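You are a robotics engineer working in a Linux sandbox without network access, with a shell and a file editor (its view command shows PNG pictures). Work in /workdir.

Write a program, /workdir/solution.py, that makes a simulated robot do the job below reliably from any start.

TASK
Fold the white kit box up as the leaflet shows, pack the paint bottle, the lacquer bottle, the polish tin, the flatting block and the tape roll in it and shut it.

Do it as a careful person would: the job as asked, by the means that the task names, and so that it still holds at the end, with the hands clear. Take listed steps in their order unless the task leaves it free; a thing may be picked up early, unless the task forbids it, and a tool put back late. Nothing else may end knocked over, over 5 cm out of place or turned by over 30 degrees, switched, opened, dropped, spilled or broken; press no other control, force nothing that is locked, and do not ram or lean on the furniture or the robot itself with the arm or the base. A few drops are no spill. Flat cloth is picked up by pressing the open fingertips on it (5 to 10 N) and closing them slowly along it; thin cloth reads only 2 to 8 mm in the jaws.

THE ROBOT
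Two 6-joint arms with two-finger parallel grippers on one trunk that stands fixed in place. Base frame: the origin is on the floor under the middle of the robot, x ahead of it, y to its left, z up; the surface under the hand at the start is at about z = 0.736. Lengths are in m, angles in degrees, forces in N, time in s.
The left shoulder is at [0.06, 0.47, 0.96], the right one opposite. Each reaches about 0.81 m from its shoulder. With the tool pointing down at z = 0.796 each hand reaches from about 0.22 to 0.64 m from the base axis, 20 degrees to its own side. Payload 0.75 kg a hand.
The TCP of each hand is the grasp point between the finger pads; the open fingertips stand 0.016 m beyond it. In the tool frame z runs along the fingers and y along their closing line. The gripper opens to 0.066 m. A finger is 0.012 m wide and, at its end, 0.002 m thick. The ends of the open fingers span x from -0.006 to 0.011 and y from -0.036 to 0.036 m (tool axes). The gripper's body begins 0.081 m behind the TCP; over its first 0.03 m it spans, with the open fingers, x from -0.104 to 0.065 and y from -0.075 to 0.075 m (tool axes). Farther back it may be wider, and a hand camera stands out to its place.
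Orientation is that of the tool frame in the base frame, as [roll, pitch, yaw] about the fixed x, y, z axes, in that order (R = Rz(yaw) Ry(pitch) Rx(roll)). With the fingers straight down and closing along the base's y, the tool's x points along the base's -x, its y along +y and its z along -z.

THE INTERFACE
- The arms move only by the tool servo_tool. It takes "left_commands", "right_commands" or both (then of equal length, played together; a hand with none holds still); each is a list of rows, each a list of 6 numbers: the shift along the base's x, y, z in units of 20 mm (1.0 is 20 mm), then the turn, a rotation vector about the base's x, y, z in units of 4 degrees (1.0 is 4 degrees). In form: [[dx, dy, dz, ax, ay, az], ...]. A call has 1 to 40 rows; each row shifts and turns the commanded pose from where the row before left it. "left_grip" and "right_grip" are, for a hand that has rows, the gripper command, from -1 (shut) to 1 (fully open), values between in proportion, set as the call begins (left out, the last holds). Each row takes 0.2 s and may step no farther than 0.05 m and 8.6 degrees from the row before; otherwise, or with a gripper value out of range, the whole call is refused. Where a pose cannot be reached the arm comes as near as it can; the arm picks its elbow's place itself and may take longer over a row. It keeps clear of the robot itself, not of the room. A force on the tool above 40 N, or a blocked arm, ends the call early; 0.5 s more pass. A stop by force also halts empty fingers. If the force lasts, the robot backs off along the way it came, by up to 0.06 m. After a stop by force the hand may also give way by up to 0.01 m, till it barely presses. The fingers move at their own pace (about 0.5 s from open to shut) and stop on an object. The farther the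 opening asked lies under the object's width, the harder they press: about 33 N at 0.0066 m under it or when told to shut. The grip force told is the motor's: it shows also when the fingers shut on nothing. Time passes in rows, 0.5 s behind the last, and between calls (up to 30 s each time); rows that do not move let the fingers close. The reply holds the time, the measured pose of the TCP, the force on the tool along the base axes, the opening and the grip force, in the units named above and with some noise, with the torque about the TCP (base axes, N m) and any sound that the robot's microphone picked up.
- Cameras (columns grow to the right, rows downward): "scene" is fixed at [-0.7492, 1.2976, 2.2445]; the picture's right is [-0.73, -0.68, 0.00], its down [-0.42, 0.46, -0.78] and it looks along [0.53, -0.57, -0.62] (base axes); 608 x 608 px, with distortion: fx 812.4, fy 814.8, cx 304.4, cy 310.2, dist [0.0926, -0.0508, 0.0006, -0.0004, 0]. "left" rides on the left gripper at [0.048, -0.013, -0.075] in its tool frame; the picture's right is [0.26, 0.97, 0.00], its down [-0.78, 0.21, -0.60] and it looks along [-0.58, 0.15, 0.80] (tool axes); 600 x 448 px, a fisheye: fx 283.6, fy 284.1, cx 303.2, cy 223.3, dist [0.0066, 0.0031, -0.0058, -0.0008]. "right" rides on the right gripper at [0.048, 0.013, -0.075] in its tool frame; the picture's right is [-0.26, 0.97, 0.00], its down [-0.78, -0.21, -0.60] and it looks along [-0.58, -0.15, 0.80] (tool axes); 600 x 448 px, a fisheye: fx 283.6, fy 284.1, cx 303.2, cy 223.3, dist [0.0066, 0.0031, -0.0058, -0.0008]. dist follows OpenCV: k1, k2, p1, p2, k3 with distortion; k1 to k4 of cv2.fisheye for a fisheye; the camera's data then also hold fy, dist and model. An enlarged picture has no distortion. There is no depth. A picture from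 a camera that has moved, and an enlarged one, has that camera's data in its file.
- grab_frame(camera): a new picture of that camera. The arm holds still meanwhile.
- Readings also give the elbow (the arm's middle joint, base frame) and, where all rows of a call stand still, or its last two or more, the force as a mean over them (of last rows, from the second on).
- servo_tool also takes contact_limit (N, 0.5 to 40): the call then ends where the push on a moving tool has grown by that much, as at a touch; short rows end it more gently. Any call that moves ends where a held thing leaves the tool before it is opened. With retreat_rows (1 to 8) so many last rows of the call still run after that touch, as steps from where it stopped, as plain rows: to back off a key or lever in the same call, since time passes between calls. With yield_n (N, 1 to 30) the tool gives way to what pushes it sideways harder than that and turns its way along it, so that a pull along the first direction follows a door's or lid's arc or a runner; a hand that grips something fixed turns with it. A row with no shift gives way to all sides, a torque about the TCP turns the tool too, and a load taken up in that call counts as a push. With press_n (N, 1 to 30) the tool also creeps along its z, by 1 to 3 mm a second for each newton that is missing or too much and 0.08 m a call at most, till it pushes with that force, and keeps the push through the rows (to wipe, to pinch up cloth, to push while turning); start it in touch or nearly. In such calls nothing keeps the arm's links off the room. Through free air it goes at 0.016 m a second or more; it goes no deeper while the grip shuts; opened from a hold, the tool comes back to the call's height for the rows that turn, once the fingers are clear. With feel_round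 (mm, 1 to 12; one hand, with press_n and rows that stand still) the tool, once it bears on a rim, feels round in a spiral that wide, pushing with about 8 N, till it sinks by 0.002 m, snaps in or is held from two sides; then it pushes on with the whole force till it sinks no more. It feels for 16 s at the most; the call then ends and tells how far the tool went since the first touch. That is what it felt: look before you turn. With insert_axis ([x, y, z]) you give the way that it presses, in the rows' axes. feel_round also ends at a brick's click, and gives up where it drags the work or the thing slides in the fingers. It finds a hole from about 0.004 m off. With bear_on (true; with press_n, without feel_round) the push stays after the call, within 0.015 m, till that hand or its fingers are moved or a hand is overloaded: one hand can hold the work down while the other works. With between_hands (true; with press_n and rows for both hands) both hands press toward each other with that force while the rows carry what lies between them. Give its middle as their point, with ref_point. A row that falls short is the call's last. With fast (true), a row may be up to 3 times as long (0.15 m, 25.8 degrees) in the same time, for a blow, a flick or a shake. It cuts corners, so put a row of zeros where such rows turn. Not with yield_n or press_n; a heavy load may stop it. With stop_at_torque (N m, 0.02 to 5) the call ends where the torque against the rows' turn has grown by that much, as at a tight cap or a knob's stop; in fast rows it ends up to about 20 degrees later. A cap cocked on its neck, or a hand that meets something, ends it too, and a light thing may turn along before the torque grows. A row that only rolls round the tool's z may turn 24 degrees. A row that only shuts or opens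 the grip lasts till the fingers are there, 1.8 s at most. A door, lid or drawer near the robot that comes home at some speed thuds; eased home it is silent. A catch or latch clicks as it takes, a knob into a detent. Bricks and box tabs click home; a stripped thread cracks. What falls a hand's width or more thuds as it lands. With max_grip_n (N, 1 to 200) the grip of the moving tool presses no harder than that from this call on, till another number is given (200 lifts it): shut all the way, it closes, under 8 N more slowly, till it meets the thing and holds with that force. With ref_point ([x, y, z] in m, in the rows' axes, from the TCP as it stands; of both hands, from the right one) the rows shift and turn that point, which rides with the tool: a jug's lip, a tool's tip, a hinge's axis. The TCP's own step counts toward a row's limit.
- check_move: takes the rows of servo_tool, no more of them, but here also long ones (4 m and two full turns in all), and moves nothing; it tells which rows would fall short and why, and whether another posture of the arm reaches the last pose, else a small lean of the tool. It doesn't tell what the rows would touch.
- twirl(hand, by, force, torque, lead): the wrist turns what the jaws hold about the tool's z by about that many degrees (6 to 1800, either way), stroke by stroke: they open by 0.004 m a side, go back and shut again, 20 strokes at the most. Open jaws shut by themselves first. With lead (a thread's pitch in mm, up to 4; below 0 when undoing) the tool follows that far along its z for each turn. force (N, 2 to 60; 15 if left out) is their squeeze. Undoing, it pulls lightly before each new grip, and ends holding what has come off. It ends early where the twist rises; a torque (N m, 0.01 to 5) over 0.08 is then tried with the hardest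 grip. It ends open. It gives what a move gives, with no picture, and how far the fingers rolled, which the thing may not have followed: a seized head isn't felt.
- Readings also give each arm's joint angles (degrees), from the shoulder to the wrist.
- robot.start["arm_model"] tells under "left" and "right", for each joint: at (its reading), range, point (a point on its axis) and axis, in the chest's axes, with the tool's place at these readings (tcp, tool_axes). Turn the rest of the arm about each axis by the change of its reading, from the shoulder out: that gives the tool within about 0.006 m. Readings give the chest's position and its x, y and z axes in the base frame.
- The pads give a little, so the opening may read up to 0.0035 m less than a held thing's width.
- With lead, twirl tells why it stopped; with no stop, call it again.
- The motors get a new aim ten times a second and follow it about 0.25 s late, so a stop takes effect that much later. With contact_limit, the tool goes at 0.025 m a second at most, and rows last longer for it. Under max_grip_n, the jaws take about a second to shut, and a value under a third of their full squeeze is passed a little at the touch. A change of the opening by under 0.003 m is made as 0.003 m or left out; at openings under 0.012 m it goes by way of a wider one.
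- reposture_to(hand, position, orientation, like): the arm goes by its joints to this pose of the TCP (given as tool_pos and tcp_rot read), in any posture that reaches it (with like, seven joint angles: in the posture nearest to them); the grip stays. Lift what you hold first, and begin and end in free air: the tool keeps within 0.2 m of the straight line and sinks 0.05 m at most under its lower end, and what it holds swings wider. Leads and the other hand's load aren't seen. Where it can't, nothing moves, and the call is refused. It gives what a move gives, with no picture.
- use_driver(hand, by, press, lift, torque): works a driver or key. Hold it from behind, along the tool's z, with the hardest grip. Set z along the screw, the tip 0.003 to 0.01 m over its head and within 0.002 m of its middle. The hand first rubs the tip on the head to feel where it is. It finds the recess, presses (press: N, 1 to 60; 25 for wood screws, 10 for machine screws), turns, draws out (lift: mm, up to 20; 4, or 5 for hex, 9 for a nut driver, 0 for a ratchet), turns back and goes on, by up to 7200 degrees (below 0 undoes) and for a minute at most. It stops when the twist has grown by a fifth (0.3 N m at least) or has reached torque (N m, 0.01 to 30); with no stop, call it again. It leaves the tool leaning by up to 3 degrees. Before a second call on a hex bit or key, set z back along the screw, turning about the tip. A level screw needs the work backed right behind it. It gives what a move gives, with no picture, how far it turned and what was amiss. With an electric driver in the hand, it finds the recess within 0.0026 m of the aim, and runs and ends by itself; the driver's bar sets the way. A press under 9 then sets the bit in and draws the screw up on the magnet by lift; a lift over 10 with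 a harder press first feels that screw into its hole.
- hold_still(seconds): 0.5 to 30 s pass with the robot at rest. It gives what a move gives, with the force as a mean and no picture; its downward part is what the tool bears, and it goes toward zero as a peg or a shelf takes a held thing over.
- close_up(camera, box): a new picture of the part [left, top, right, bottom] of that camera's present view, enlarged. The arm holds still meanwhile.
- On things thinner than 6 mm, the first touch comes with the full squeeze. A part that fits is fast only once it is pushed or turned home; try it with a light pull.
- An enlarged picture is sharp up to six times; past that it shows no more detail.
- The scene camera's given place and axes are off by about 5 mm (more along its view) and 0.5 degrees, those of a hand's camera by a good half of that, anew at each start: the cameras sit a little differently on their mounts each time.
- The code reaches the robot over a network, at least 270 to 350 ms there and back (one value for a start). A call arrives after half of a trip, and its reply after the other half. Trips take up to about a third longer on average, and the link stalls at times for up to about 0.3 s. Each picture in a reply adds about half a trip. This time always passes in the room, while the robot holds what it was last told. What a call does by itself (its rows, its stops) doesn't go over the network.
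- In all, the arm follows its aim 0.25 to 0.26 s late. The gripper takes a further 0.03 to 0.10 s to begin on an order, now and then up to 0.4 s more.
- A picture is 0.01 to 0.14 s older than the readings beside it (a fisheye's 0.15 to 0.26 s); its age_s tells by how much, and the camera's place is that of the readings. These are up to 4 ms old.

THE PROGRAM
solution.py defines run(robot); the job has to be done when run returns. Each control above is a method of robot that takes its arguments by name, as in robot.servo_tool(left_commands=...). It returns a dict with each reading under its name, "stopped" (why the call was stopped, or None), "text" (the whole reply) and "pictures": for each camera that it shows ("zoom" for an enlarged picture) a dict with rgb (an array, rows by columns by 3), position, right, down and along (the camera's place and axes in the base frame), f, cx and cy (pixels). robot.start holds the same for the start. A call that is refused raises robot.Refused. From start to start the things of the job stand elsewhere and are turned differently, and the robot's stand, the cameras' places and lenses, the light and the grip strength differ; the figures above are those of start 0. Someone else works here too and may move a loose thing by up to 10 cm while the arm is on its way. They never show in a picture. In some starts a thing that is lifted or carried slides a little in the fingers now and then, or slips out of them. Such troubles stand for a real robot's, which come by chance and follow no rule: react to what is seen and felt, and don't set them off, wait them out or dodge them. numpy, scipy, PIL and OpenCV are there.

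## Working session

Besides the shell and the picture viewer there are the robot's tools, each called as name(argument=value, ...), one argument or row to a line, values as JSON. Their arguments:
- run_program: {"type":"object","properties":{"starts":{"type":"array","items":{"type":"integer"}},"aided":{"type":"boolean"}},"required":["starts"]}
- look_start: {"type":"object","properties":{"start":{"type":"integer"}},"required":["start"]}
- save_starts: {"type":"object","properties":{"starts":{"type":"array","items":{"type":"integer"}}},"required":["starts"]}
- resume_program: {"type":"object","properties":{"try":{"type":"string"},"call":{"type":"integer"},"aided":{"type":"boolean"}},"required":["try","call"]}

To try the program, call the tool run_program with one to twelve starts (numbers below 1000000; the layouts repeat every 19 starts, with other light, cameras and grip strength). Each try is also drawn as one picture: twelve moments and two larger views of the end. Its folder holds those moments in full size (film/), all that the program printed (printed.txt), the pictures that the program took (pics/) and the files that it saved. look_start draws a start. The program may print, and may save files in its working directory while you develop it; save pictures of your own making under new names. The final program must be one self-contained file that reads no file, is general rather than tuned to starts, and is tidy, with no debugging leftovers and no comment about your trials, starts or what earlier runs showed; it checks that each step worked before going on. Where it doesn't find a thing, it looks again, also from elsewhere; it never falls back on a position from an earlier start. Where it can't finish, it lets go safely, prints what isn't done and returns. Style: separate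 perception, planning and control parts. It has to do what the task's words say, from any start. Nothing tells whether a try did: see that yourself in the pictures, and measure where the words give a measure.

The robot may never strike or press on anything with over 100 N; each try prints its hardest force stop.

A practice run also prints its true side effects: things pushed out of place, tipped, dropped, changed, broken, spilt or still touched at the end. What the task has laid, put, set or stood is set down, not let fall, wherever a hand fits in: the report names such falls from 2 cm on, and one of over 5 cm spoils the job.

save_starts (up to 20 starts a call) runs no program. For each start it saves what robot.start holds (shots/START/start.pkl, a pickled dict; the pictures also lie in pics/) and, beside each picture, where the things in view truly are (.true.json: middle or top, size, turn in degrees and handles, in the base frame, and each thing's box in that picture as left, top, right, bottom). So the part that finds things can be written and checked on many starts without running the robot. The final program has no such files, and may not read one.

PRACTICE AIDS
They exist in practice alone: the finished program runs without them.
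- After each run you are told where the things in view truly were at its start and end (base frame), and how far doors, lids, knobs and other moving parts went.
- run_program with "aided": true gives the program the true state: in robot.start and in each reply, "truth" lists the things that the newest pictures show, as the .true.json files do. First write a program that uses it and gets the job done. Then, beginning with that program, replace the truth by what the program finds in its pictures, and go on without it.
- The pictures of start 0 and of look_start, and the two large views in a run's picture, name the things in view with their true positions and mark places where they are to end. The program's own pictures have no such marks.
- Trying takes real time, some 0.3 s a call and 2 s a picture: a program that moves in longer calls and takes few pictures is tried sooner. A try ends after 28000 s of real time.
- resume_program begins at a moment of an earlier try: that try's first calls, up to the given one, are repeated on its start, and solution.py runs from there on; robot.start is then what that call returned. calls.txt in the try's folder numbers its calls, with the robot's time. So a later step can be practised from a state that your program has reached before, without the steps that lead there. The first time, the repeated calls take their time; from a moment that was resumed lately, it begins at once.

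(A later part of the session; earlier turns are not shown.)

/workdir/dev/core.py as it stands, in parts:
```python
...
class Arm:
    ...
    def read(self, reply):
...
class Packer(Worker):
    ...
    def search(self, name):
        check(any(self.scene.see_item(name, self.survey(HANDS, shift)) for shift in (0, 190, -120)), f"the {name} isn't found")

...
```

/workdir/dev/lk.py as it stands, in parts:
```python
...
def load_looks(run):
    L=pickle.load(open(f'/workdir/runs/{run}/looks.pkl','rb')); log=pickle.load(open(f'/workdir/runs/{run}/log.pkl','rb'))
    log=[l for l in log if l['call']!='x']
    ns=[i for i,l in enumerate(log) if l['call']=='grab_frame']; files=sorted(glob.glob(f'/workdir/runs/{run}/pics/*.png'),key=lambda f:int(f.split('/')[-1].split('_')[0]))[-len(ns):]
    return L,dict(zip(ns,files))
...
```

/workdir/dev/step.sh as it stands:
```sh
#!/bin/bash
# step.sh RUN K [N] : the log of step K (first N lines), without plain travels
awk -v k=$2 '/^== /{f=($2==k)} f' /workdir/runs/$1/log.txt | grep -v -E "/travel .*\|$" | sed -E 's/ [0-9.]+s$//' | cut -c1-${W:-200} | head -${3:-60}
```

View /tmp/m.png

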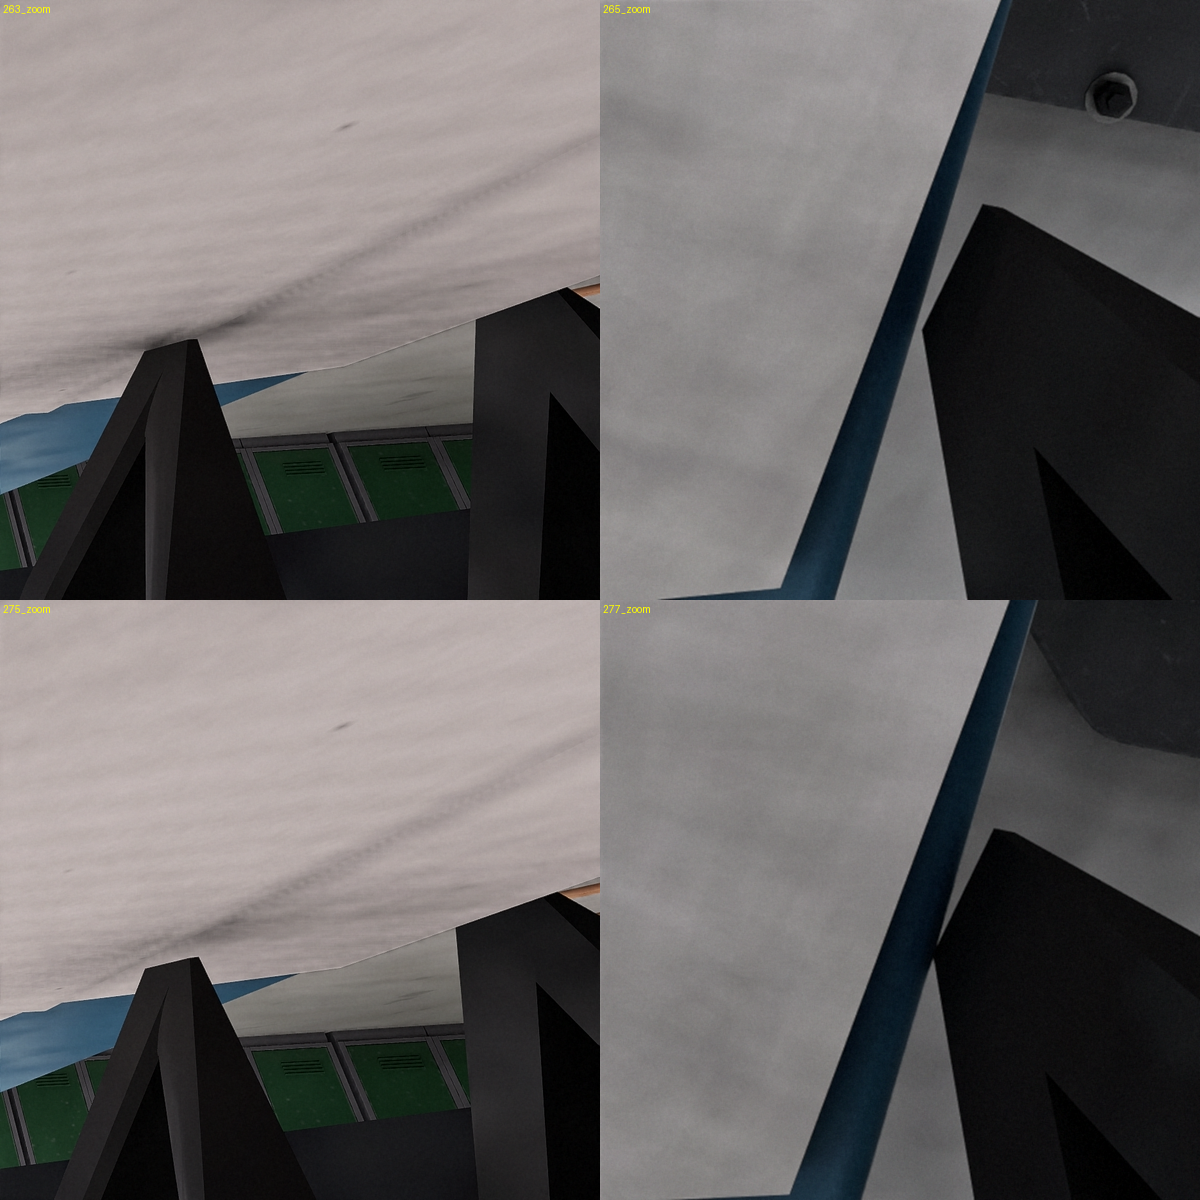

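```bash
cd /workdir; dev/step.sh 067_start0 12 14; dev/step.sh 067_start8 12 14; dev/step.sh 067_start7 3 24; cat dev/lk.py
```

```text
== 12 fold wing- call 250 t=604
LOOK [252] ok fit [96] [392.3 -115.8 0.5] d[-0.7 1.2 0.5] w-=1(0)
255 pry/pin r[46 204 4] e[1 1 1] F[11 14 20] w0 |
LOOK [256] ok fit [96] [392.4 -115.6 0.5] d[-0.6 1.4 0.5] w-=2(0)
258 fold_leaf/pry l[-109 250 1] e[1 1 -1] F[-14 10 8] w51 |
259 fold_leaf/pry l[-79 248 36] e[10 -1 4] F[-2 0 -9] w50 | box=[394 -119 0 0]
260 fold_leaf/pry l[-121 249 30] e[0 0 1] F[7 -10 -7] w50 |
LOOK [263] ok fit [97] [394.3 -117.5 -0. ] d[0.3 1.5 -0. ] w-=1(0)
265 fold_leaf/pry l[-109 248 1] e[1 -1 -1] F[-14 10 11] w51 |
266 fold_leaf/pry l[-78 248 36] e[11 -1 4] F[-2 0 -9] w50 |
267 fold_leaf/pry l[-121 250 29] e[1 1 1] F[7 -10 -6] w50 |
LOOK [270] ok fit [97] [394.9 -119.3 -0.6] d[-0.1 0.7 0.4] w-=1(0)
272 fold_leaf/pry l[-109 249 1] e[1 0 -1] F[-13 8 9] w50 |
273 fold_leaf/pry l[-80 248 36] e[10 -1 4] F[-1 0 -8] w50 | box=[396 -121 -1 0]
== 12 fold wing- call 240 t=584
LOOK [242] ok fit [96] [392.1 115.4 -0.1] d[2.1 -1.6 -0.1] w-=-2(0)
245 pry/pin l[45 204 5] e[0 1 2] F[18 -23 19] w0 |
LOOK [246] ok fit [95] [392. 115.7 -0.1] d[2. -1.3 -0.1] w-=-1(0)
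248 fold_leaf/pry r[-110 249 -1] e[0 0 -2] F[-14 -8 6] w51 |
249 fold_leaf/pry r[-78 248 38] e[11 -1 6] F[-3 -2 -7] w50 | box=[392 119 0 0]
250 fold_leaf/pry r[-120 247 30] e[1 -2 1] F[7 9 -6] w50 |
LOOK [253] ok fit [95] [393.2 117.5 0.2] d[1.2 -1.5 0.2] w-=-1(0)
255 fold_leaf/pry r[-112 251 0] e[-2 1 -2] F[-15 -8 10] w52 |
256 fold_leaf/pry r[-79 247 38] e[10 -2 6] F[-3 -2 -9] w50 |
257 fold_leaf/pry r[-122 248 32] e[-1 -1 3] F[8 10 -7] w50 |
LOOK [260] ok fit [95] [393.4 117.6 0.2] d[2.4 -1.4 0.2] w-=-1(0)
262 fold_leaf/pry r[-112 250 -1] e[-3 1 -3] F[-19 -14 11] w52 |
263 fold_leaf/pry r[-79 246 37] e[11 -3 5] F[-3 -1 -7] w50 |
== 3 fold side+ call 74 t=164
LOOK [76] ok fit [94] [409.1 47. 2.8] d[-0.9 -2. -0.2] s+=-0(0?)
78 pry/pin r[-41 -6 4] e[-1 -1 1] F[6 10 19] w0 |
LOOK [79] ok fit [93] [409.5 47.5 2.7] d[-0.5 -2.5 -0.3] s+=-0(0)
81 fold_leaf/pry l[116 -57 3] e[-1 2 0] F[28 -11 -3] w62 |
82 fold_leaf/pry l[78 -49 32] e[-17 10 -6] F[13 -10 -5] w60 |
83 fold_leaf/pry l[131 -59 36] e[1 0 2] F[-24 13 2] w60 |
LOOK [86] ok fit [93] [407.7 47.9 3.3] d[-1.3 -2.1 0.3] s+=-1(0)
88 fold_leaf/pry l[116 -58 3] e[-1 1 0] F[30 -12 -3] w62 |
89 fold_leaf/pry l[78 -49 32] e[-17 10 -7] F[19 -13 -5] w60 | box=[408 50 4 0]
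90 fold_leaf/pry l[130 -59 35] e[1 0 1] F[-22 14 2] w60 |
LOOK [93] ok fit [93] [407.7 48. 3.5] d[-0.3 -2. -0.5] s+=-0(0)
95 fold_leaf/pry l[116 -57 3] e[-2 2 0] F[19 -4 -3] w62 |
96 fold_leaf/pry l[78 -50 32] e[-17 10 -7] F[20 -13 -5] w60 |
97 fold_leaf/pry l[130 -59 35] e[0 0 0] F[-22 14 2] w60 |
LOOK [100] ok fit [92] [407.3 48.1 3.7] d[-0.7 -1.9 -0.3] s+=-0(0)
PRINT fold side+: the finger slips off the edge
101 withdraw r[-41 -5 4] e[-1 0 1] F[1 2 5] w0 |
102 withdraw r[-49 18 57] e[1 -2 1] F[8 11 -7] w0 |
LOOK [105] ok fit [93] [407. 48. 3.7] d[-1. -2. -0.3] s+=0(0)
107 pry/pin r[-42 -6 4] e[-2 -1 1] F[7 9 26] w0 |
LOOK [108] ok fit [91] [407.4 48.6 3.7] d[-0.6 -2.4 -0.3] s+=-0(0)
110 fold_leaf/pry l[116 -58 3] e[-1 1 0] F[31 -10 -3] w62 |
111 fold_leaf/pry l[78 -49 32] e[-16 10 -7] F[20 -13 -6] w60 |
"""lk.py RUN N[,N..] : overlay of matched (green) / missed (red) edges for the looks with these picture numbers -> /tmp/m.png"""
import sys,glob,pickle
sys.path.insert(0,'/workdir/dev')
from core import *
def load_looks(run):
    L=pickle.load(open(f'/workdir/runs/{run}/looks.pkl','rb')); log=pickle.load(open(f'/workdir/runs/{run}/log.pkl','rb'))
    log=[l for l in log if l['call']!='x']
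    ns=[i for i,l in enumerate(log) if l['call']=='grab_frame']; files=sorted(glob.glob(f'/workdir/runs/{run}/pics/*.png'),key=lambda f:int(f.split('/')[-1].split('_')[0]))[-len(ns):]
    return L,dict(zip(ns,files))
def mkview(d,files):
    rgb=cv2.imread(files[d['n']])[...,::-1]; v=View(d['picture']|{'rgb':rgb},d['hand'],d['q']); v.place=d['place']; v.rgb=rgb; v.n=d['n']; return v
def overlay(v,box,s=1.15):
    im=cv2.resize(np.ascontiguousarray(v.rgb[...,::-1]),None,fx=s,fy=s)
    _,p,_=box.edges(v.eye)
    for x in v.project(p): cv2.circle(im,tuple(int(a*s+.5*s) for a in x),1,(0,0,255),-1)
    m=Matches(v,box,3,v.place)
    for x,e in zip(v.project(box.carry(m.panels,m.points)),m.misses(box)): cv2.circle(im,tuple(int(a*s+.5*s) for a in x),1,(0,255,0) if abs(e)<2 else (0,200,255),-1)
    return im
if __name__=='__main__':
    L,files=load_looks(sys.argv[1]); out=[]
    for l in L:
        for d in l['views']:
            if d['n'] in map(int,sys.argv[2].split(',')) and l['kind']=='box': out.append(overlay(mkview(d,files),Box(*l['after'])))
    if len(out)>1: out+=[out[0]*0]*(len(out)%2)
    cv2.imwrite('/tmp/m.png',np.vstack([np.hstack(out[i:i+2]) for i in range(0,len(out),2)]))
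```

```bash
cd /workdir && cat src/e_job.py src/b4_scene.py
```

```text
# ============================================================== the job

class Worker:
    """Moves and looks in the box's frame."""

    def __init__(self, robot):
        self.scene = Scene()
        self.mover = Mover(robot, self.scene.calibration)
        self.pinned = None  # the hold that is being kept

    @property
    def box(self):
        return self.scene.box

    @property
    def folds(self):
        return self.scene.box.folds

    def hand(self, role):
        return hand_for(role, self.box)

    def where(self, role, across=0.0):
        """Where the tip is, or a point this far from it along the closing line."""
        return apply(inverse(self.box.place) @ self.mover.arms[self.hand(role)].tip, Y * across * self.box.side)

    def expect(self, folds=None, by=(0, 0, 0)):
        self.scene.box = self.box.changed(by, folds)

    def go(self, role, stops, width=None, **options):
        hand = self.hand(role)
        self.mover.move({hand: [stop.placed(self.box.place) for stop in stops]},
                        None if width is None else {hand: width}, **options)

    def travel(self, stops, width=None):
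        """Lead the hands of these roles to their stops, over all that lies on the table."""
        if self.pinned and self.pinned.role in stops:
            self.pinned = None
        self.mover.travel({self.hand(role): stop.placed(self.box.place) for role, stop in stops.items()},
                          clear_height(self.box), width)

    def look(self, roles, *searches):
        """Follow the box with these hands' cameras, from higher up as well if need be."""
        hands, views = [self.hand(role) for role in roles], []
        for shift in (None, pose((25, 0, 35))):
            if shift is not None:
                self.mover.move({hand: [Stop(shift @ self.mover.arms[hand].goal.tip)] for hand in hands}, free=True)
            views += [self.mover.view(hand) for hand in hands]
            if self.scene.see_box(views, searches):
                return
        raise Trouble("the box isn't seen as expected")

    def inspect(self, stops, *searches):
        self.travel(stops, FULL_OPEN)
        self.look(stops, *searches)

    def pin(self, hold, force=20.0):
        if self.pinned != hold:
            self.travel({hold.role: hold.stop(8)}, 0)
            self.go(hold.role, [hold.stop(3), hold.stop(3, force)], speed=40)
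            self.pinned = hold

    def rest(self, hands):
        away = [hand for hand in hands if not is_near(self.mover.arms[hand].goal.tip, rest_stop(hand).tip)]
        if away:
            self.mover.travel({hand: rest_stop(hand) for hand in away}, clear_height(self.box))

    def withdraw(self):
        """Let go of the card, and lead both hands back along their fingers and up."""
        hands, hold, self.pinned = HANDS, self.pinned, None
        if hold:
            hands = self.hand(1 - hold.role), self.hand(hold.role)
            self.go(hold.role, [hold.stop(3, 15)], speed=40)
        for hand in hands:
            arm = self.mover.arms[hand]
            if self.box and arm.tip[2, 3] < clear_height(self.box):
                if arm.pinching:
                    self.mover.grip(hand, max(arm.width + 8, 40))
                self.mover.move({hand: [Stop(arm.tip), Stop(pose(Z * 10) @ arm.tip @ pose(-Z * 50))]}, speed=60, free=True)
        if self.box:
            self.rest(HANDS)


class Packer(Worker):
    """Finds the blank and the things, and moves the things."""

    def survey(self, hands, shift=0):
        views = []
        for stops in zip(*(survey_stops(hand, shift) for hand in hands)):
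            self.mover.travel(dict(zip(hands, stops)), ROUGH_TABLE_HEIGHT + 200)
            views += [self.mover.view(hand) for hand in hands]
        return views

    def find_all(self):
        scene = self.scene
        views = [self.mover.view(hand) for hand in HANDS] + self.survey(HANDS)
        for view in views:
            scene.see_blank(view)
        check(self.box, "the blank isn't found")
        for hand in HANDS:
            for stop in calibration_stops(hand, self.box):
                self.mover.travel({hand: stop}, self.box.height + 60)
                scene.see_blank(self.mover.view(hand))
            self.mover.travel({hand: rest_stop(hand)}, self.box.height + 60)
            check(scene.calibration.count(hand) > 6, "too few pictures show the blank")
        for view in views:
            view.place = scene.calibration.camera(view)
        for name in KINDS:
            if not scene.see_item(name, views):
                self.search(name)
        scene.table = Table(views, scene.calibration.blanks[0], scene.items.values())

    def search(self, name):
        check(any(self.scene.see_item(name, self.survey(HANDS, shift)) for shift in (0, 190, -120)), f"the {name} isn't found")

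    def approach(self, name, places):
        """Come down over a thing for as long as it is seen to stay put; returns the plan for it."""
        mover, close = self.mover, False
        for _ in range(9):
            before, plan = self.scene.items[name], plan_transfer(name, self.scene, places())
            check(plan, f"the {name} is out of reach")
            if close and is_near(mover.arms[plan.hand].goal.tip, plan.way[0] @ HOVER):
                mover.travel({plan.hand: Stop(plan.way[0] @ CLOSE)}, self.box.height, plan.width)
            else:
                close = False
                self.rest(set(HANDS) - {plan.hand})
                mover.travel({plan.hand: Stop(plan.way[0] @ HOVER)}, clear_height(self.box), FULL_OPEN)
            seen = self.scene.see_item(name, [mover.view(plan.hand)], 130)
            moved = np.linalg.norm(self.scene.items[name].point - before.point)
            if close and seen and moved < 4:
                return plan
            if not close and not seen:
                self.search(name)
            close = seen and not close
        raise Trouble(f"the {name} isn't where it was seen")

    def transfer(self, name, places):
        """Pick a thing up and set it down at one of the places that this function gives."""
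        mover, kind = self.mover, KINDS[name]
        plan = self.approach(name, places)
        hand, way = plan.hand, [Stop(tip) for tip in plan.way]
        mover.settle(hand)
        mover.move({hand: way[:1]}, speed=50)
        held = mover.grip(hand, 0, rest=7, force=ITEM_GRIP)
        check(abs(held - kind.width) < 7, f"the {name} isn't in the fingers")
        self.carry(hand, way)
        mover.grip(hand, held + 9)
        mover.move({hand: [Stop(plan.way[-1] @ HOVER)]}, speed=70, free=True)
        self.scene.items[name] = plan.place
        mover.grip(hand, FULL_OPEN)
        check(self.scene.see_item(name, [mover.view(hand)], 60), f"the {name} isn't seen where it was set down")

    def carry(self, hand, way):
        """Carry a thing along its way; if that is barred, set it down where it came from."""
        arm = self.mover.arms[hand]
        held = arm.width
        try:
            self.mover.move({hand: way[1:-1]}, speed=100)
        except Trouble as trouble:
            if not isinstance(trouble, Slip):
                self.mover.move({hand: arm.rest_of(way[::-1])}, speed=60)
            raise
        self.mover.move({hand: way[-1:]}, speed=50)
        check(arm.width > held - 5, "it has slipped out of the fingers")

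    def clear_ground(self):
        needed = swept_ground(self.box, work_spot(self.scene.table, self.box, *BLANK_SPOT))
        for name in KINDS:
            if needed.query(outline(name, self.scene.items[name])[:, :2])[0].min() < 12:
                self.transfer(name, lambda: spare_places(name, self.scene, needed))

    def pack(self, name):
        self.rest([self.hand(BACK)])
        self.inspect({FRONT: TRAY_LOOKOUT})
        self.transfer(name, lambda: berth(name, self.box))
        check(is_packed(name, self.scene.items[name], self.box), f"the {name} lies askew")


class Job(Packer):
    """Folds the box and shuts it."""

    def slide(self, roles, spot):
        """Slide the box to a spot with the hands that have hold of it."""
        start, by = self.box, spot - self.box.spot
        moves = [start.changed(by * share).place @ inverse(start.place) for share in (0.25, 0.5, 0.75, 1)]
        self.mover.move({hand: [self.mover.arms[hand].goal.placed(move) for move in moves]
                         for hand in map(self.hand, roles)}, speed=40)
        self.expect(by=by)

    def lay_out(self):
        """Bring the blank to where both hands reach all of it."""
        spot = work_spot(self.scene.table, self.box, *BLANK_SPOT)
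        for _ in range(4):
            holds = [drag_hold(role, self.box, spot) for role in (FRONT, BACK)]
            self.inspect({hold.role: hold.stop(90) for hold in holds})
            if (np.abs(spot - self.box.spot) < (9, 15, 3)).all():
                return
            self.travel({hold.role: hold.stop(8) for hold in holds}, 0)
            for hold in holds:
                self.go(hold.role, [hold.stop(3), hold.stop(3, 8)], speed=40)
            self.slide((FRONT, BACK), spot)
        raise Trouble("the blank doesn't slide")

    def pry(self, name, crease):
        """Pin the card, and pry a panel off the table far enough for a finger to get under it."""
        leaf = LEAVES[name]
        role, search = 1 - leaf.hold.role, angles(crease, 0, 110)
        self.inspect({role: leaf.lookout}, search)
        self.pin(leaf.hold)
        self.look([role], search)
        for _ in range(3):
            if self.folds[crease] > PRIED:
                return
            way = self.reachable(role, leaf.pry)
            self.travel({role: way[0]}, leaf.width)
            self.go(role, way[1:4], speed=30)
            self.go(role, way[4:-1], speed=30)
            self.go(role, way[-1:])
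            self.inspect({role: leaf.lookout}, search)
        check(self.folds[crease] > PRIED, "the finger slips off the edge")

    def reachable(self, role, way_for):
        """The way with the least lean of the fingers that the arm reaches."""
        ways = [way_for(lean) for lean in (1, 1.5, 2, 2.5, 3)]
        return min(ways, key=lambda way: way_strain(self.hand(role), [stop.placed(self.box.place).tip for stop in way]))

    def fold_leaf(self, name):
        """Raise a panel, and hold it bent over so that its crease sets."""
        self.pry(name, name)
        leaf = LEAVES[name]
        role, (least, best), (angle, most) = 1 - leaf.hold.role, leaf.wanted, leaf.bends
        for _ in range(3):
            if self.folds[name] > least:
                return
            way = self.reachable(role, lambda lean: leaf.bend(self.folds[name], angle, lean))
            self.travel({role: way[0]}, leaf.width)
            self.go(role, way[1:-4], speed=60)
            self.mover.wait(leaf.seconds)
            self.go(role, way[-4:], speed=60)
            self.expect({name: best})
            self.inspect({role: leaf.lookout}, angles(name, 0, 115))
            angle = min(angle + (best - self.folds[name]) * 1.3, most)
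        check(self.folds[name] > least, "it springs back too far")

    def fold_ear(self, name):
        hold = EAR_HOLDS[name.split()[0]]
        role, search = 1 - hold.role, angles(name, 0, 115, 5)
        self.inspect({role: lookout(role)}, search)
        if self.pinned != hold:
            self.pin(hold)
            self.look([role], search)
        for _ in range(2):
            there, back = ear_ways(name)
            self.travel({role: there[0]}, EAR_WIDTH)
            self.go(role, there[1:], speed=60)
            self.mover.wait(12)
            self.go(role, back)
            self.expect({name: 88})
            self.inspect({role: lookout(role)}, search)
            if self.folds[name] > 72:
                return
        raise Trouble("it springs back too far")

    def roll_front_wall(self):
        """Stand the front wall up, roll the inner wall over the ears and press its tabs home."""
        if self.folds["front"] > 10:
            self.inspect({FRONT: lookout(FRONT), BACK: lookout(BACK)}, FRONT_WALL_SHAPES)
            self.pin(LEAVES["inner"].hold)
            self.look([FRONT])
        else:
            self.pry("inner", "rim")
        stages = roll_over_stages()
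        if self.folds["front"] > 70 and self.folds["inner"] > 60:
            stages = stages[3:]
            self.travel({FRONT: stages[0][0][0].placed(pose(Z * 35))}, FULL_OPEN)
        else:
            way = front_wall_way()
            self.travel({FRONT: way[0]}, 0)
            self.go(FRONT, way[1:], speed=60)
        self.expect(LOCKED)
        for stops, width in stages:
            self.go(FRONT, stops, width, speed=50)
        self.pinch_front_wall()
        clicked = self.press_tabs_home()
        self.travel({BACK: lookout(BACK)})
        self.mover.grip(self.hand(FRONT), FULL_OPEN)
        self.inspect({FRONT: lookout(FRONT), BACK: lookout(BACK)}, FRONT_WALL_SHAPES)
        check(self.folds["front"] > 80 and (clicked or self.folds["rim"] + self.folds["inner"] > 165), "the tabs aren't home")
        self.expect(LOCKED)

    def pinch_front_wall(self):
        """Pinch the double wall flat; each time the fingers ease, they slide farther down it."""
        hand = self.hand(FRONT)
        for _ in range(9):
            if self.mover.grip(hand, 0) < 10:
                break
            self.mover.grip(hand, 26, rest=2)
        check(self.mover.arms[hand].width > 5, "the inner wall isn't in the fingers")

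    def press_tabs_home(self):
        """Bear on the rim and work the pinch; True once both tabs have clicked."""
        hand, clicks = self.hand(FRONT), self.mover.clicks
        for shift in (-0.5, -2.5, 1.5, -0.5):
            y = self.where(FRONT)[1] + shift
            self.travel({BACK: on_rim(y, 10)})
            self.mover.settle(self.hand(BACK))
            self.go(BACK, [on_rim(y, 0), on_rim(y, 0, 20)], speed=30)
            for width in (13, 13, 18, 18):
                self.mover.grip(hand, width)
                self.mover.grip(hand, 0)
                if self.mover.clicks >= clicks + 2:
                    return True
                if self.where(BACK)[2] < WALL_HEIGHT - 7:
                    break
        return False

    def shift_tray(self):
        """Bring the lid to where both hands reach it."""
        spot = work_spot(self.scene.table, self.box, *LID_SPOT)
        self.inspect({FRONT: lookout(FRONT)})
        self.travel({FRONT: wall_grip()}, 40)
        check(self.mover.grip(self.hand(FRONT), 0) > 4, "the front wall isn't in the fingers")
        self.slide([FRONT], spot)
        self.mover.grip(self.hand(FRONT), 40)

    def raise_back_wall(self):
        """Draw the tray back by its flap, then pull the lid up, taut, so that the back wall's crease gives."""
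        search = angles("back", 0, 60)
        self.inspect({BACK: LEAVES["flap"].lookout, FRONT: lookout(FRONT)}, search)
        if self.folds["back"] > RAISED:
            return
        hand, flap = self.hand(BACK), self.folds["flap"]
        grip = flap_grip(self.folds["back"], 0, flap)
        self.travel({BACK: Stop(grip.tip @ pose(-Z * 35))}, 24)
        self.go(BACK, [grip], speed=50)
        check(self.mover.grip(hand, 0) > 1, "the flap isn't in the fingers")
        self.slide([BACK], self.box.spot + np.r_[self.box.place[:2, 1] * (TRAY_Y - self.box.spot[1] * self.box.side), 0])
        self.inspect({FRONT: lookout(FRONT)})
        self.pin(FLOOR_HOLD, 16)
        up, down = pull_up_ways(flap)
        self.expect({"back": 60})
        self.go(BACK, up, speed=80)
        self.mover.wait(8)
        self.go(BACK, down, speed=80)
        self.mover.grip(hand, 24)
        self.go(BACK, [Stop(down[-1].tip @ pose(-Z * 45))], free=True)
        self.expect({"back": 18})
        self.inspect({FRONT: TRAY_LOOKOUT}, search)
        check(self.folds["back"] > RAISED, "the back wall lies flat again")

    def fold_lid_over(self):
        """With the tray backed by one hand, stand the back wall up and fold the lid most of the way over."""
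        self.travel({FRONT: tray_stop(-125, 50)}, 60)
        self.go(FRONT, [tray_stop(-100, 38), tray_stop(-89, 38)], speed=50)
        way, straddle = lid_ways(self.folds["back"], self.folds["lid"])
        self.travel({BACK: way[0]}, PUSH_WIDTH)
        self.expect({"back": 90, "lid": 0})
        self.go(BACK, way[1:], speed=60)
        self.go(BACK, straddle[:1], STRADDLE_WIDTH, speed=60)
        self.go(BACK, straddle[1:], speed=40)
        self.go(FRONT, [tray_stop(-135, 40), tray_stop(-145, 150)], TUCK_WIDTH, free=True)

    def tuck_flap_in(self):
        """Push the flap in and lead the lid down; the tray ends against the finger behind its back wall."""
        way = flap_in_way(self.folds["flap"])
        for stops, speed in ((way[:1], 120), (way[1:], 50), (LID_DOWN_WAY, 50)):
            self.expect(by=np.r_[self.box.place[:2, 1] * (self.where(BACK, STRADDLE_WIDTH / 2)[1] - 88), 0])
            self.go(FRONT, stops, speed=speed, free=len(stops) == 1)
        self.expect(SHUT)
        self.travel({BACK: lookout(BACK)})

    def lid_angle(self, back_lookout):
        self.inspect({FRONT: lookout(FRONT), BACK: back_lookout}, LID_SHAPES)
        return self.folds["back"] + self.folds["lid"]

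    def shut(self):
        if self.lid_angle(HIGH_LOOKOUT) < 168:
            self.fold_lid_over()
            self.tuck_flap_in()
            check(self.lid_angle(lookout(BACK)) > 168, "the flap isn't in")
        self.travel({FRONT: on_top(75)}, 0)
        self.go(FRONT, [on_top(WALL_HEIGHT + 1)], speed=30, rest=3)
        check(self.lid_angle(lookout(BACK)) > 175, "the lid doesn't stay down")

    def steps(self):
        ears = [f"{end} ear{sign}" for end in ("front", "back") for sign in "-+"]
        return [("find the blank and the things", self.find_all), ("make room", self.clear_ground),
                ("lay the blank out", self.lay_out),
                *((f"fold {name}", partial(self.fold_leaf, name)) for name in ("side+", "side-")),
                *((f"fold {name}", partial(self.fold_ear, name)) for name in ears),
                ("lock the front wall", self.roll_front_wall), ("shift the tray", self.shift_tray),
                *((f"fold {name}", partial(self.fold_leaf, name)) for name in ("wing+", "wing-", "flap")),
                ("raise the back wall", self.raise_back_wall),
                *((f"pack the {name}", partial(self.pack, name)) for name in BERTHS), ("shut the lid", self.shut)]

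    def attempt(self, title, step):
        for _ in range(4):
            try:
                step()
                return True
            except Trouble as trouble:
                print(f"{title}: {trouble}")
                with suppress(Trouble):
                    self.withdraw()
        return False


def run(robot):
    job = Job(robot)
    steps = job.steps()
    while steps and job.attempt(*steps[0]):
        steps.pop(0)
    with suppress(Trouble):
        job.withdraw()
    print("Not done: " + ", ".join(title for title, _ in steps) if steps else "The box is folded, packed and shut.")
# ============================================================== perception: what is known so far

class Scene:
    """The arms' errors, the box, the things to pack and the table, as last seen."""

    def __init__(self):
        self.calibration = Calibration()
        self.box = None
        self.items = {}
        self.table = None

    def see_blank(self, view):
        """Find the flat blank in this picture and refine the calibration by it."""
        calibration = self.calibration
        view.place = calibration.camera(view)
        for blank in self.blank_guesses(view):
            camera, spread, fit = fit_camera(view, blank)
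            if fit > 0.7:
                moved = calibration.count(view.hand) > 3 and np.linalg.norm((blank.spot - self.box.spot)[:2]) > 20
                if self.box is None or moved:
                    calibration.blanks.append(blank)
                calibration.add(view, blank, camera, spread)
                self.box = calibration.blanks[-1]
                return

    def blank_guesses(self, view):
        if self.box is not None:
            yield search_spot([view], self.box, 50, 8, 7)
        for blank in [self.box] if self.box else [Box((440, 0, 0), ROUGH_TABLE_HEIGHT, side) for side in (1, -1)]:
            yield search_spot([view], search_spot([view], blank, 260, 64, 16), 20, 6, 6)

    def see_box(self, views, searches):
        """Follow the box, trying each list of folds in turn. False if the pictures don't bear the result out."""
        loose = sorted({name for choices in searches for name in choices[0]}
                       | {name for name in ("side+", "side-") if self.box.folds[name] > 45})
        best, best_fit = None, 0.0
        for reach, swing, band in ((10, 3, 2.5), (40, 10, 6), (130, 30, 10)):
            box = search_spot(views, self.box, reach, swing, band)
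            box = fit_box(views, search_spot(views, box, band, band / 2, 2), loose)[0]
            for choices in searches:
                box = search_folds(views, box, choices)
            box, fit = fit_box(views, box, loose)
            if fit > best_fit:
                best, best_fit = box, fit
            if fit > 0.7:
                break
        if best_fit > 0.55:
            self.box = best
        return best_fit > 0.55

    def see_item(self, name, views, reach=None):
        """Find a thing within reach of where it was, or anywhere in the pictures."""
        found = []
        for view in views:
            middle = view.eye if reach is None else self.items[name].point
            found.append(find_item(view, KINDS[name], self.ground_under(middle), reach or 400))
        item = max(found, key=lambda i: i.score)
        if item.score < (0.5 if reach is None else 0.33):
            return False
        self.items[name] = item._replace(point=self.ground_under(item.point))
        return True

    def ground_under(self, point):
        """The point of the table, or of card that lies on it, under this one."""
        low = np.r_[point[:2], self.box.height + 4]
        return low - Z * (4 - CARD / 2 if self.box.depth(low, low[None] - Z)[0] < 6 else 4 + CARD / 2)
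```

```bash
cd /workdir && cat dev/spy.py | head -70; cat dev/pries.py; python3 dev/pries.py 067 2>&1 | tail -90
```

```text
import pickle, numpy as np, time
class Spy:
    """wraps the robot: logs every call"""
    def __init__(s,robot):
        s._r=robot; s.start=robot.start; s.Refused=robot.Refused; s.log=[]; s.truth={}; s.last=robot.start; s.f=open('log.txt','w'); s.n=0; s.t0=time.time()
        s._note('start',{},robot.start)
    def say(s,*a): print(*a,file=s.f,flush=True)
    def _note(s,name,kw,r):
        if 'left_tool_pos' in r: s.last=r
        s.fresh=[t['name'] for t in r.get('truth',[])]
        for t in r.get('truth',[]): s.truth[t['name']]=t
        s.log.append(dict(call=name,kw=kw,reply={k:v for k,v in r.items() if k!='pictures'},last={k:v for k,v in s.last.items() if k not in('pictures','truth','text')},pics=r.get('pictures')))
        extra=[l for l in r['text'].split('\n') if not l.startswith(('left_','right_','left j','right j','chest','time','stops so far'))]
        if name in('servo_tool','hold_still') and (extra or r['stopped']): s.say('   #',s.n,r['stopped'],extra)
    def __getattr__(s,name):
        def call(**kw):
            r=getattr(s._r,name)(**kw); s.n+=1; s._note(name,kw,r); return r
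        return call
    def save(s): pickle.dump(s.log,open('log.pkl','wb'))
    def angles(s):
        if 'white kit box' not in s.truth: return ''
        b=s.truth['white kit box']
        if 'white kit box lid' in s.fresh and 'white kit box back wall' not in s.fresh:
            p=(np.array(s.truth['white kit box lid']['pivot'])-b['centre'])*1e3; y=np.radians(b['yaw'])
            s.truth['white kit box back wall']={'now':np.degrees(np.arctan2(p[2],p[1]*np.cos(y)-p[0]*np.sin(y)-86.5))}; s.fresh.append('white kit box back wall')
        return ' '.join('%s=%.1f'%(''.join(w[0] for w in n[14:].split()) if n[14:]!='lid' else 'lid',s.truth[n]['now']) for n in sorted(s.fresh) if 'now' in s.truth[n] and abs(s.truth[n]['now'])>=0.25)+' box %s %d %d'%(np.round(np.array(b['centre'])*1000).astype(int).tolist(),b['yaw'],b['tilt'])
    def zoom(s,p,half,c):
        q=np.array(p)/1e3-c['position']; z=q@c['along']
        x=q@c['right']/z*c['f']+c['cx']; y=q@c['down']/z*c['f']+c['cy']; h=min(300,half/1e3/z*c['f'])
        x=np.clip(x,h,607-h); y=np.clip(y,h,607-h)
        return s.close_up(camera='scene',box=[int(x-h),int(y-h),int(x+h),int(y+h)])
CAL6={'left':([-1.69,0.62,-0.44,3.85,-0.82,0.75],[5.77,-0.47,-7.55,-0.38,0.23,0.77]),'right':([1.07,0.2,-0.12,-2.92,-0.56,0.14],[-1.11,1.85,1.91,-0.31,0.07,0.04])}
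import sys,glob,re,pickle,numpy as np
for a in sys.argv[1:]:
  for r in sorted(glob.glob(f'/workdir/runs/{a}*')):
    L=open(r+'/log.txt').read().split('\n'); log=[l for l in pickle.load(open(r+'/log.pkl','rb')) if l['call']!='x']; n0=int(L[0].split('call ')[1].split()[0]) if L[0].startswith('==') else 0
    out={}; i=0
    while i<len(L):
        l=L[i]
        if l.startswith('=='): k=l.split()[1]
        if re.match(r'\d+ \w+/pry ',l):
            n=int(l.split()[0])-n0; h={'l':'left','r':'right'}[l.split()[2][0]]; rep=log[n]['reply']
            ok=bool(re.search(r'[+mrp-]=\d',L[i+1].split('|')[-1]))
            e=re.search(r'e\[(.*?)\]',l).group(1).split()
            out.setdefault(k,[]).append('%s g%.1f x%s z%s Fz%.0f'%('OK' if ok else '--',rep[h+'_grip_force'],e[0],e[2],rep[h+'_ft_force'][2])); i+=2
        i+=1
    for k,v in out.items(): print(r[14:],k,' | '.join(v[:4]))
067_start0 3 OK g5.5 x0 z0 Fz-2
067_start0 4 OK g4.1 x2 z-1 Fz9
067_start0 9 OK g4.1 x-2 z-1 Fz7
067_start0 11 -- g4.4 x-1 z-1 Fz-3 | -- g6.6 x-1 z-1 Fz-4 | OK g4.9 x0 z-1 Fz-3
067_start0 12 -- g4.3 x1 z-1 Fz8 | -- g4.2 x1 z-1 Fz11 | -- g2.5 x1 z-1 Fz9 | -- g3.7 x1 z-1 Fz9
067_start1 3 OK g4.6 x-1 z0 Fz-0
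067_start1 4 OK g3.3 x2 z-2 Fz5
067_start1 9 OK g4.3 x-2 z-1 Fz10
067_start1 11 OK g4.5 x-1 z0 Fz-2
067_start1 12 -- g5.9 x-3 z-2 Fz6 | -- g6.1 x-3 z-2 Fz12 | -- g6.7 x-4 z-2 Fz11 | -- g5.9 x-5 z-2 Fz12
067_start15 3 OK g6.2 x-1 z0 Fz-1
067_start15 4 OK g3.4 x2 z-3 Fz6
067_start15 9 OK g3.4 x-1 z0 Fz11
067_start15 11 -- g4.4 x-1 z0 Fz-3 | OK g4.8 x-1 z-1 Fz-3 | OK g5.7 x-1 z-1 Fz-2
067_start15 12 -- g2.2 x1 z-3 Fz6 | -- g2.7 x1 z-3 Fz8 | OK g1.9 x1 z-2 Fz6
067_start15 13 OK g3.1 x-2 z-1 Fz9
067_start3 3 -- g5.2 x-1 z-1 Fz-1 | OK g4.7 x-2 z-1 Fz-3
067_start3 4 OK g3.0 x2 z-1 Fz8 | OK g2.7 x2 z-1 Fz5
067_start3 9 OK g3.1 x-2 z-1 Fz9
067_start7 3 -- g5.1 x-1 z0 Fz-3 | -- g5.7 x-1 z0 Fz-3 | -- g5.2 x-2 z0 Fz-3 | -- g5.3 x-1 z0 Fz-3
067_start8 3 OK g4.3 x-2 z0 Fz-3 | OK g5.2 x-2 z0 Fz-4
067_start8 4 OK g4.3 x2 z-2 Fz7
067_start8 9 OK g4.3 x-1 z-1 Fz14
067_start8 11 OK g5.3 x-1 z0 Fz-4 | OK g4.5 x0 z0 Fz-2
067_start8 12 -- g4.3 x0 z-2 Fz6 | -- g4.7 x-2 z-2 Fz10 | -- g3.7 x-3 z-3 Fz11 | -- g4.1 x-2 z-2 Fz11
```

```bash
cd /workdir && cat > /tmp/v.py <<'E'
import sys
sys.path.insert(0,'/workdir/dev')
from lk import *
out=[]
for run,n in (('067_start0',263),('067_start8',253),('067_start1',226),('067_start15',None)):
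    L,files=load_looks(run)
    ns=[d['n'] for l in L for d in l['views'] if l['kind']=='box']
    if n is None:
        import re
        n=int(re.search(r'== 12 .* call (\d+)',open(f'/workdir/runs/{run}/log.txt').read()).group(1))+6
    n=min(ns,key=lambda k:abs(k-n))
    out.append(cv2.imread(files[n]))
cv2.imwrite('/tmp/m.png',np.vstack([np.hstack(out[:2]),np.hstack(out[2:])]))
E
python3 /tmp/v.py; sed -n '/^class Table/,$p' src/b3_items.py; sed -n '/^def work_spot/,/^def /p' src/c2_pack.py
```

```text
class Table:
    """Where the pictures show bare table top, with the blank and the things to pack taken as absent."""

    CELL = 5.0

    def __init__(self, views, blank, items):
        self.cells = cell_grid(np.array([450.0, 0.0]), 850, self.CELL)
        bare = np.zeros(self.cells.shape[:2], bool)
        for view in views:
            near = np.linalg.norm(self.cells - view.eye[:2], axis=-1) < 2.2 * (view.eye[2] - blank.height)
            bare |= near & (top_view(view, colour_maps(view)["table"] * view.clear, self.cells, blank.height) > 0.9)
        loose = panel_at((self.cells - blank.spot[:2]) @ blank.place[:2, :2]) >= 0
        for item in items:
            loose |= np.linalg.norm(self.cells - item.point[:2], axis=-1) < 42
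        bare = cv2.morphologyEx(np.uint8(bare) | cv2.dilate(np.uint8(loose), disc(1)), cv2.MORPH_CLOSE, disc(4))
        self.room = cv2.distanceTransform(bare, cv2.DIST_L2, 5) * self.CELL

    def room_at(self, points):
        """The distance from these points to the table's edge or to anything else on it."""
        index = np.clip((points[..., :2] - self.cells[0, 0]) / self.CELL + 0.5, 0, len(self.cells) - 1).astype(int)
        return self.room[index[..., 0], index[..., 1]]


def work_spot(table, box, x, y):
    """A spot for the box near this one: well on the table, and with room for a finger beyond its far edge."""
    def lack(candidate):
        middles = np.array([(candidate, box.side * (y + along)) for along in (-110, 0, 200)])
        return max(70 - table.room_at(middles).min(), 35 - table.room_at(middles + (147, 0)).min(), 0)
    return np.array([min(np.arange(385, 446, 5), key=lambda c: lack(c) + 0.1 * abs(c - x)), box.side * y, 0])


def swept_ground(blank, spot):
```

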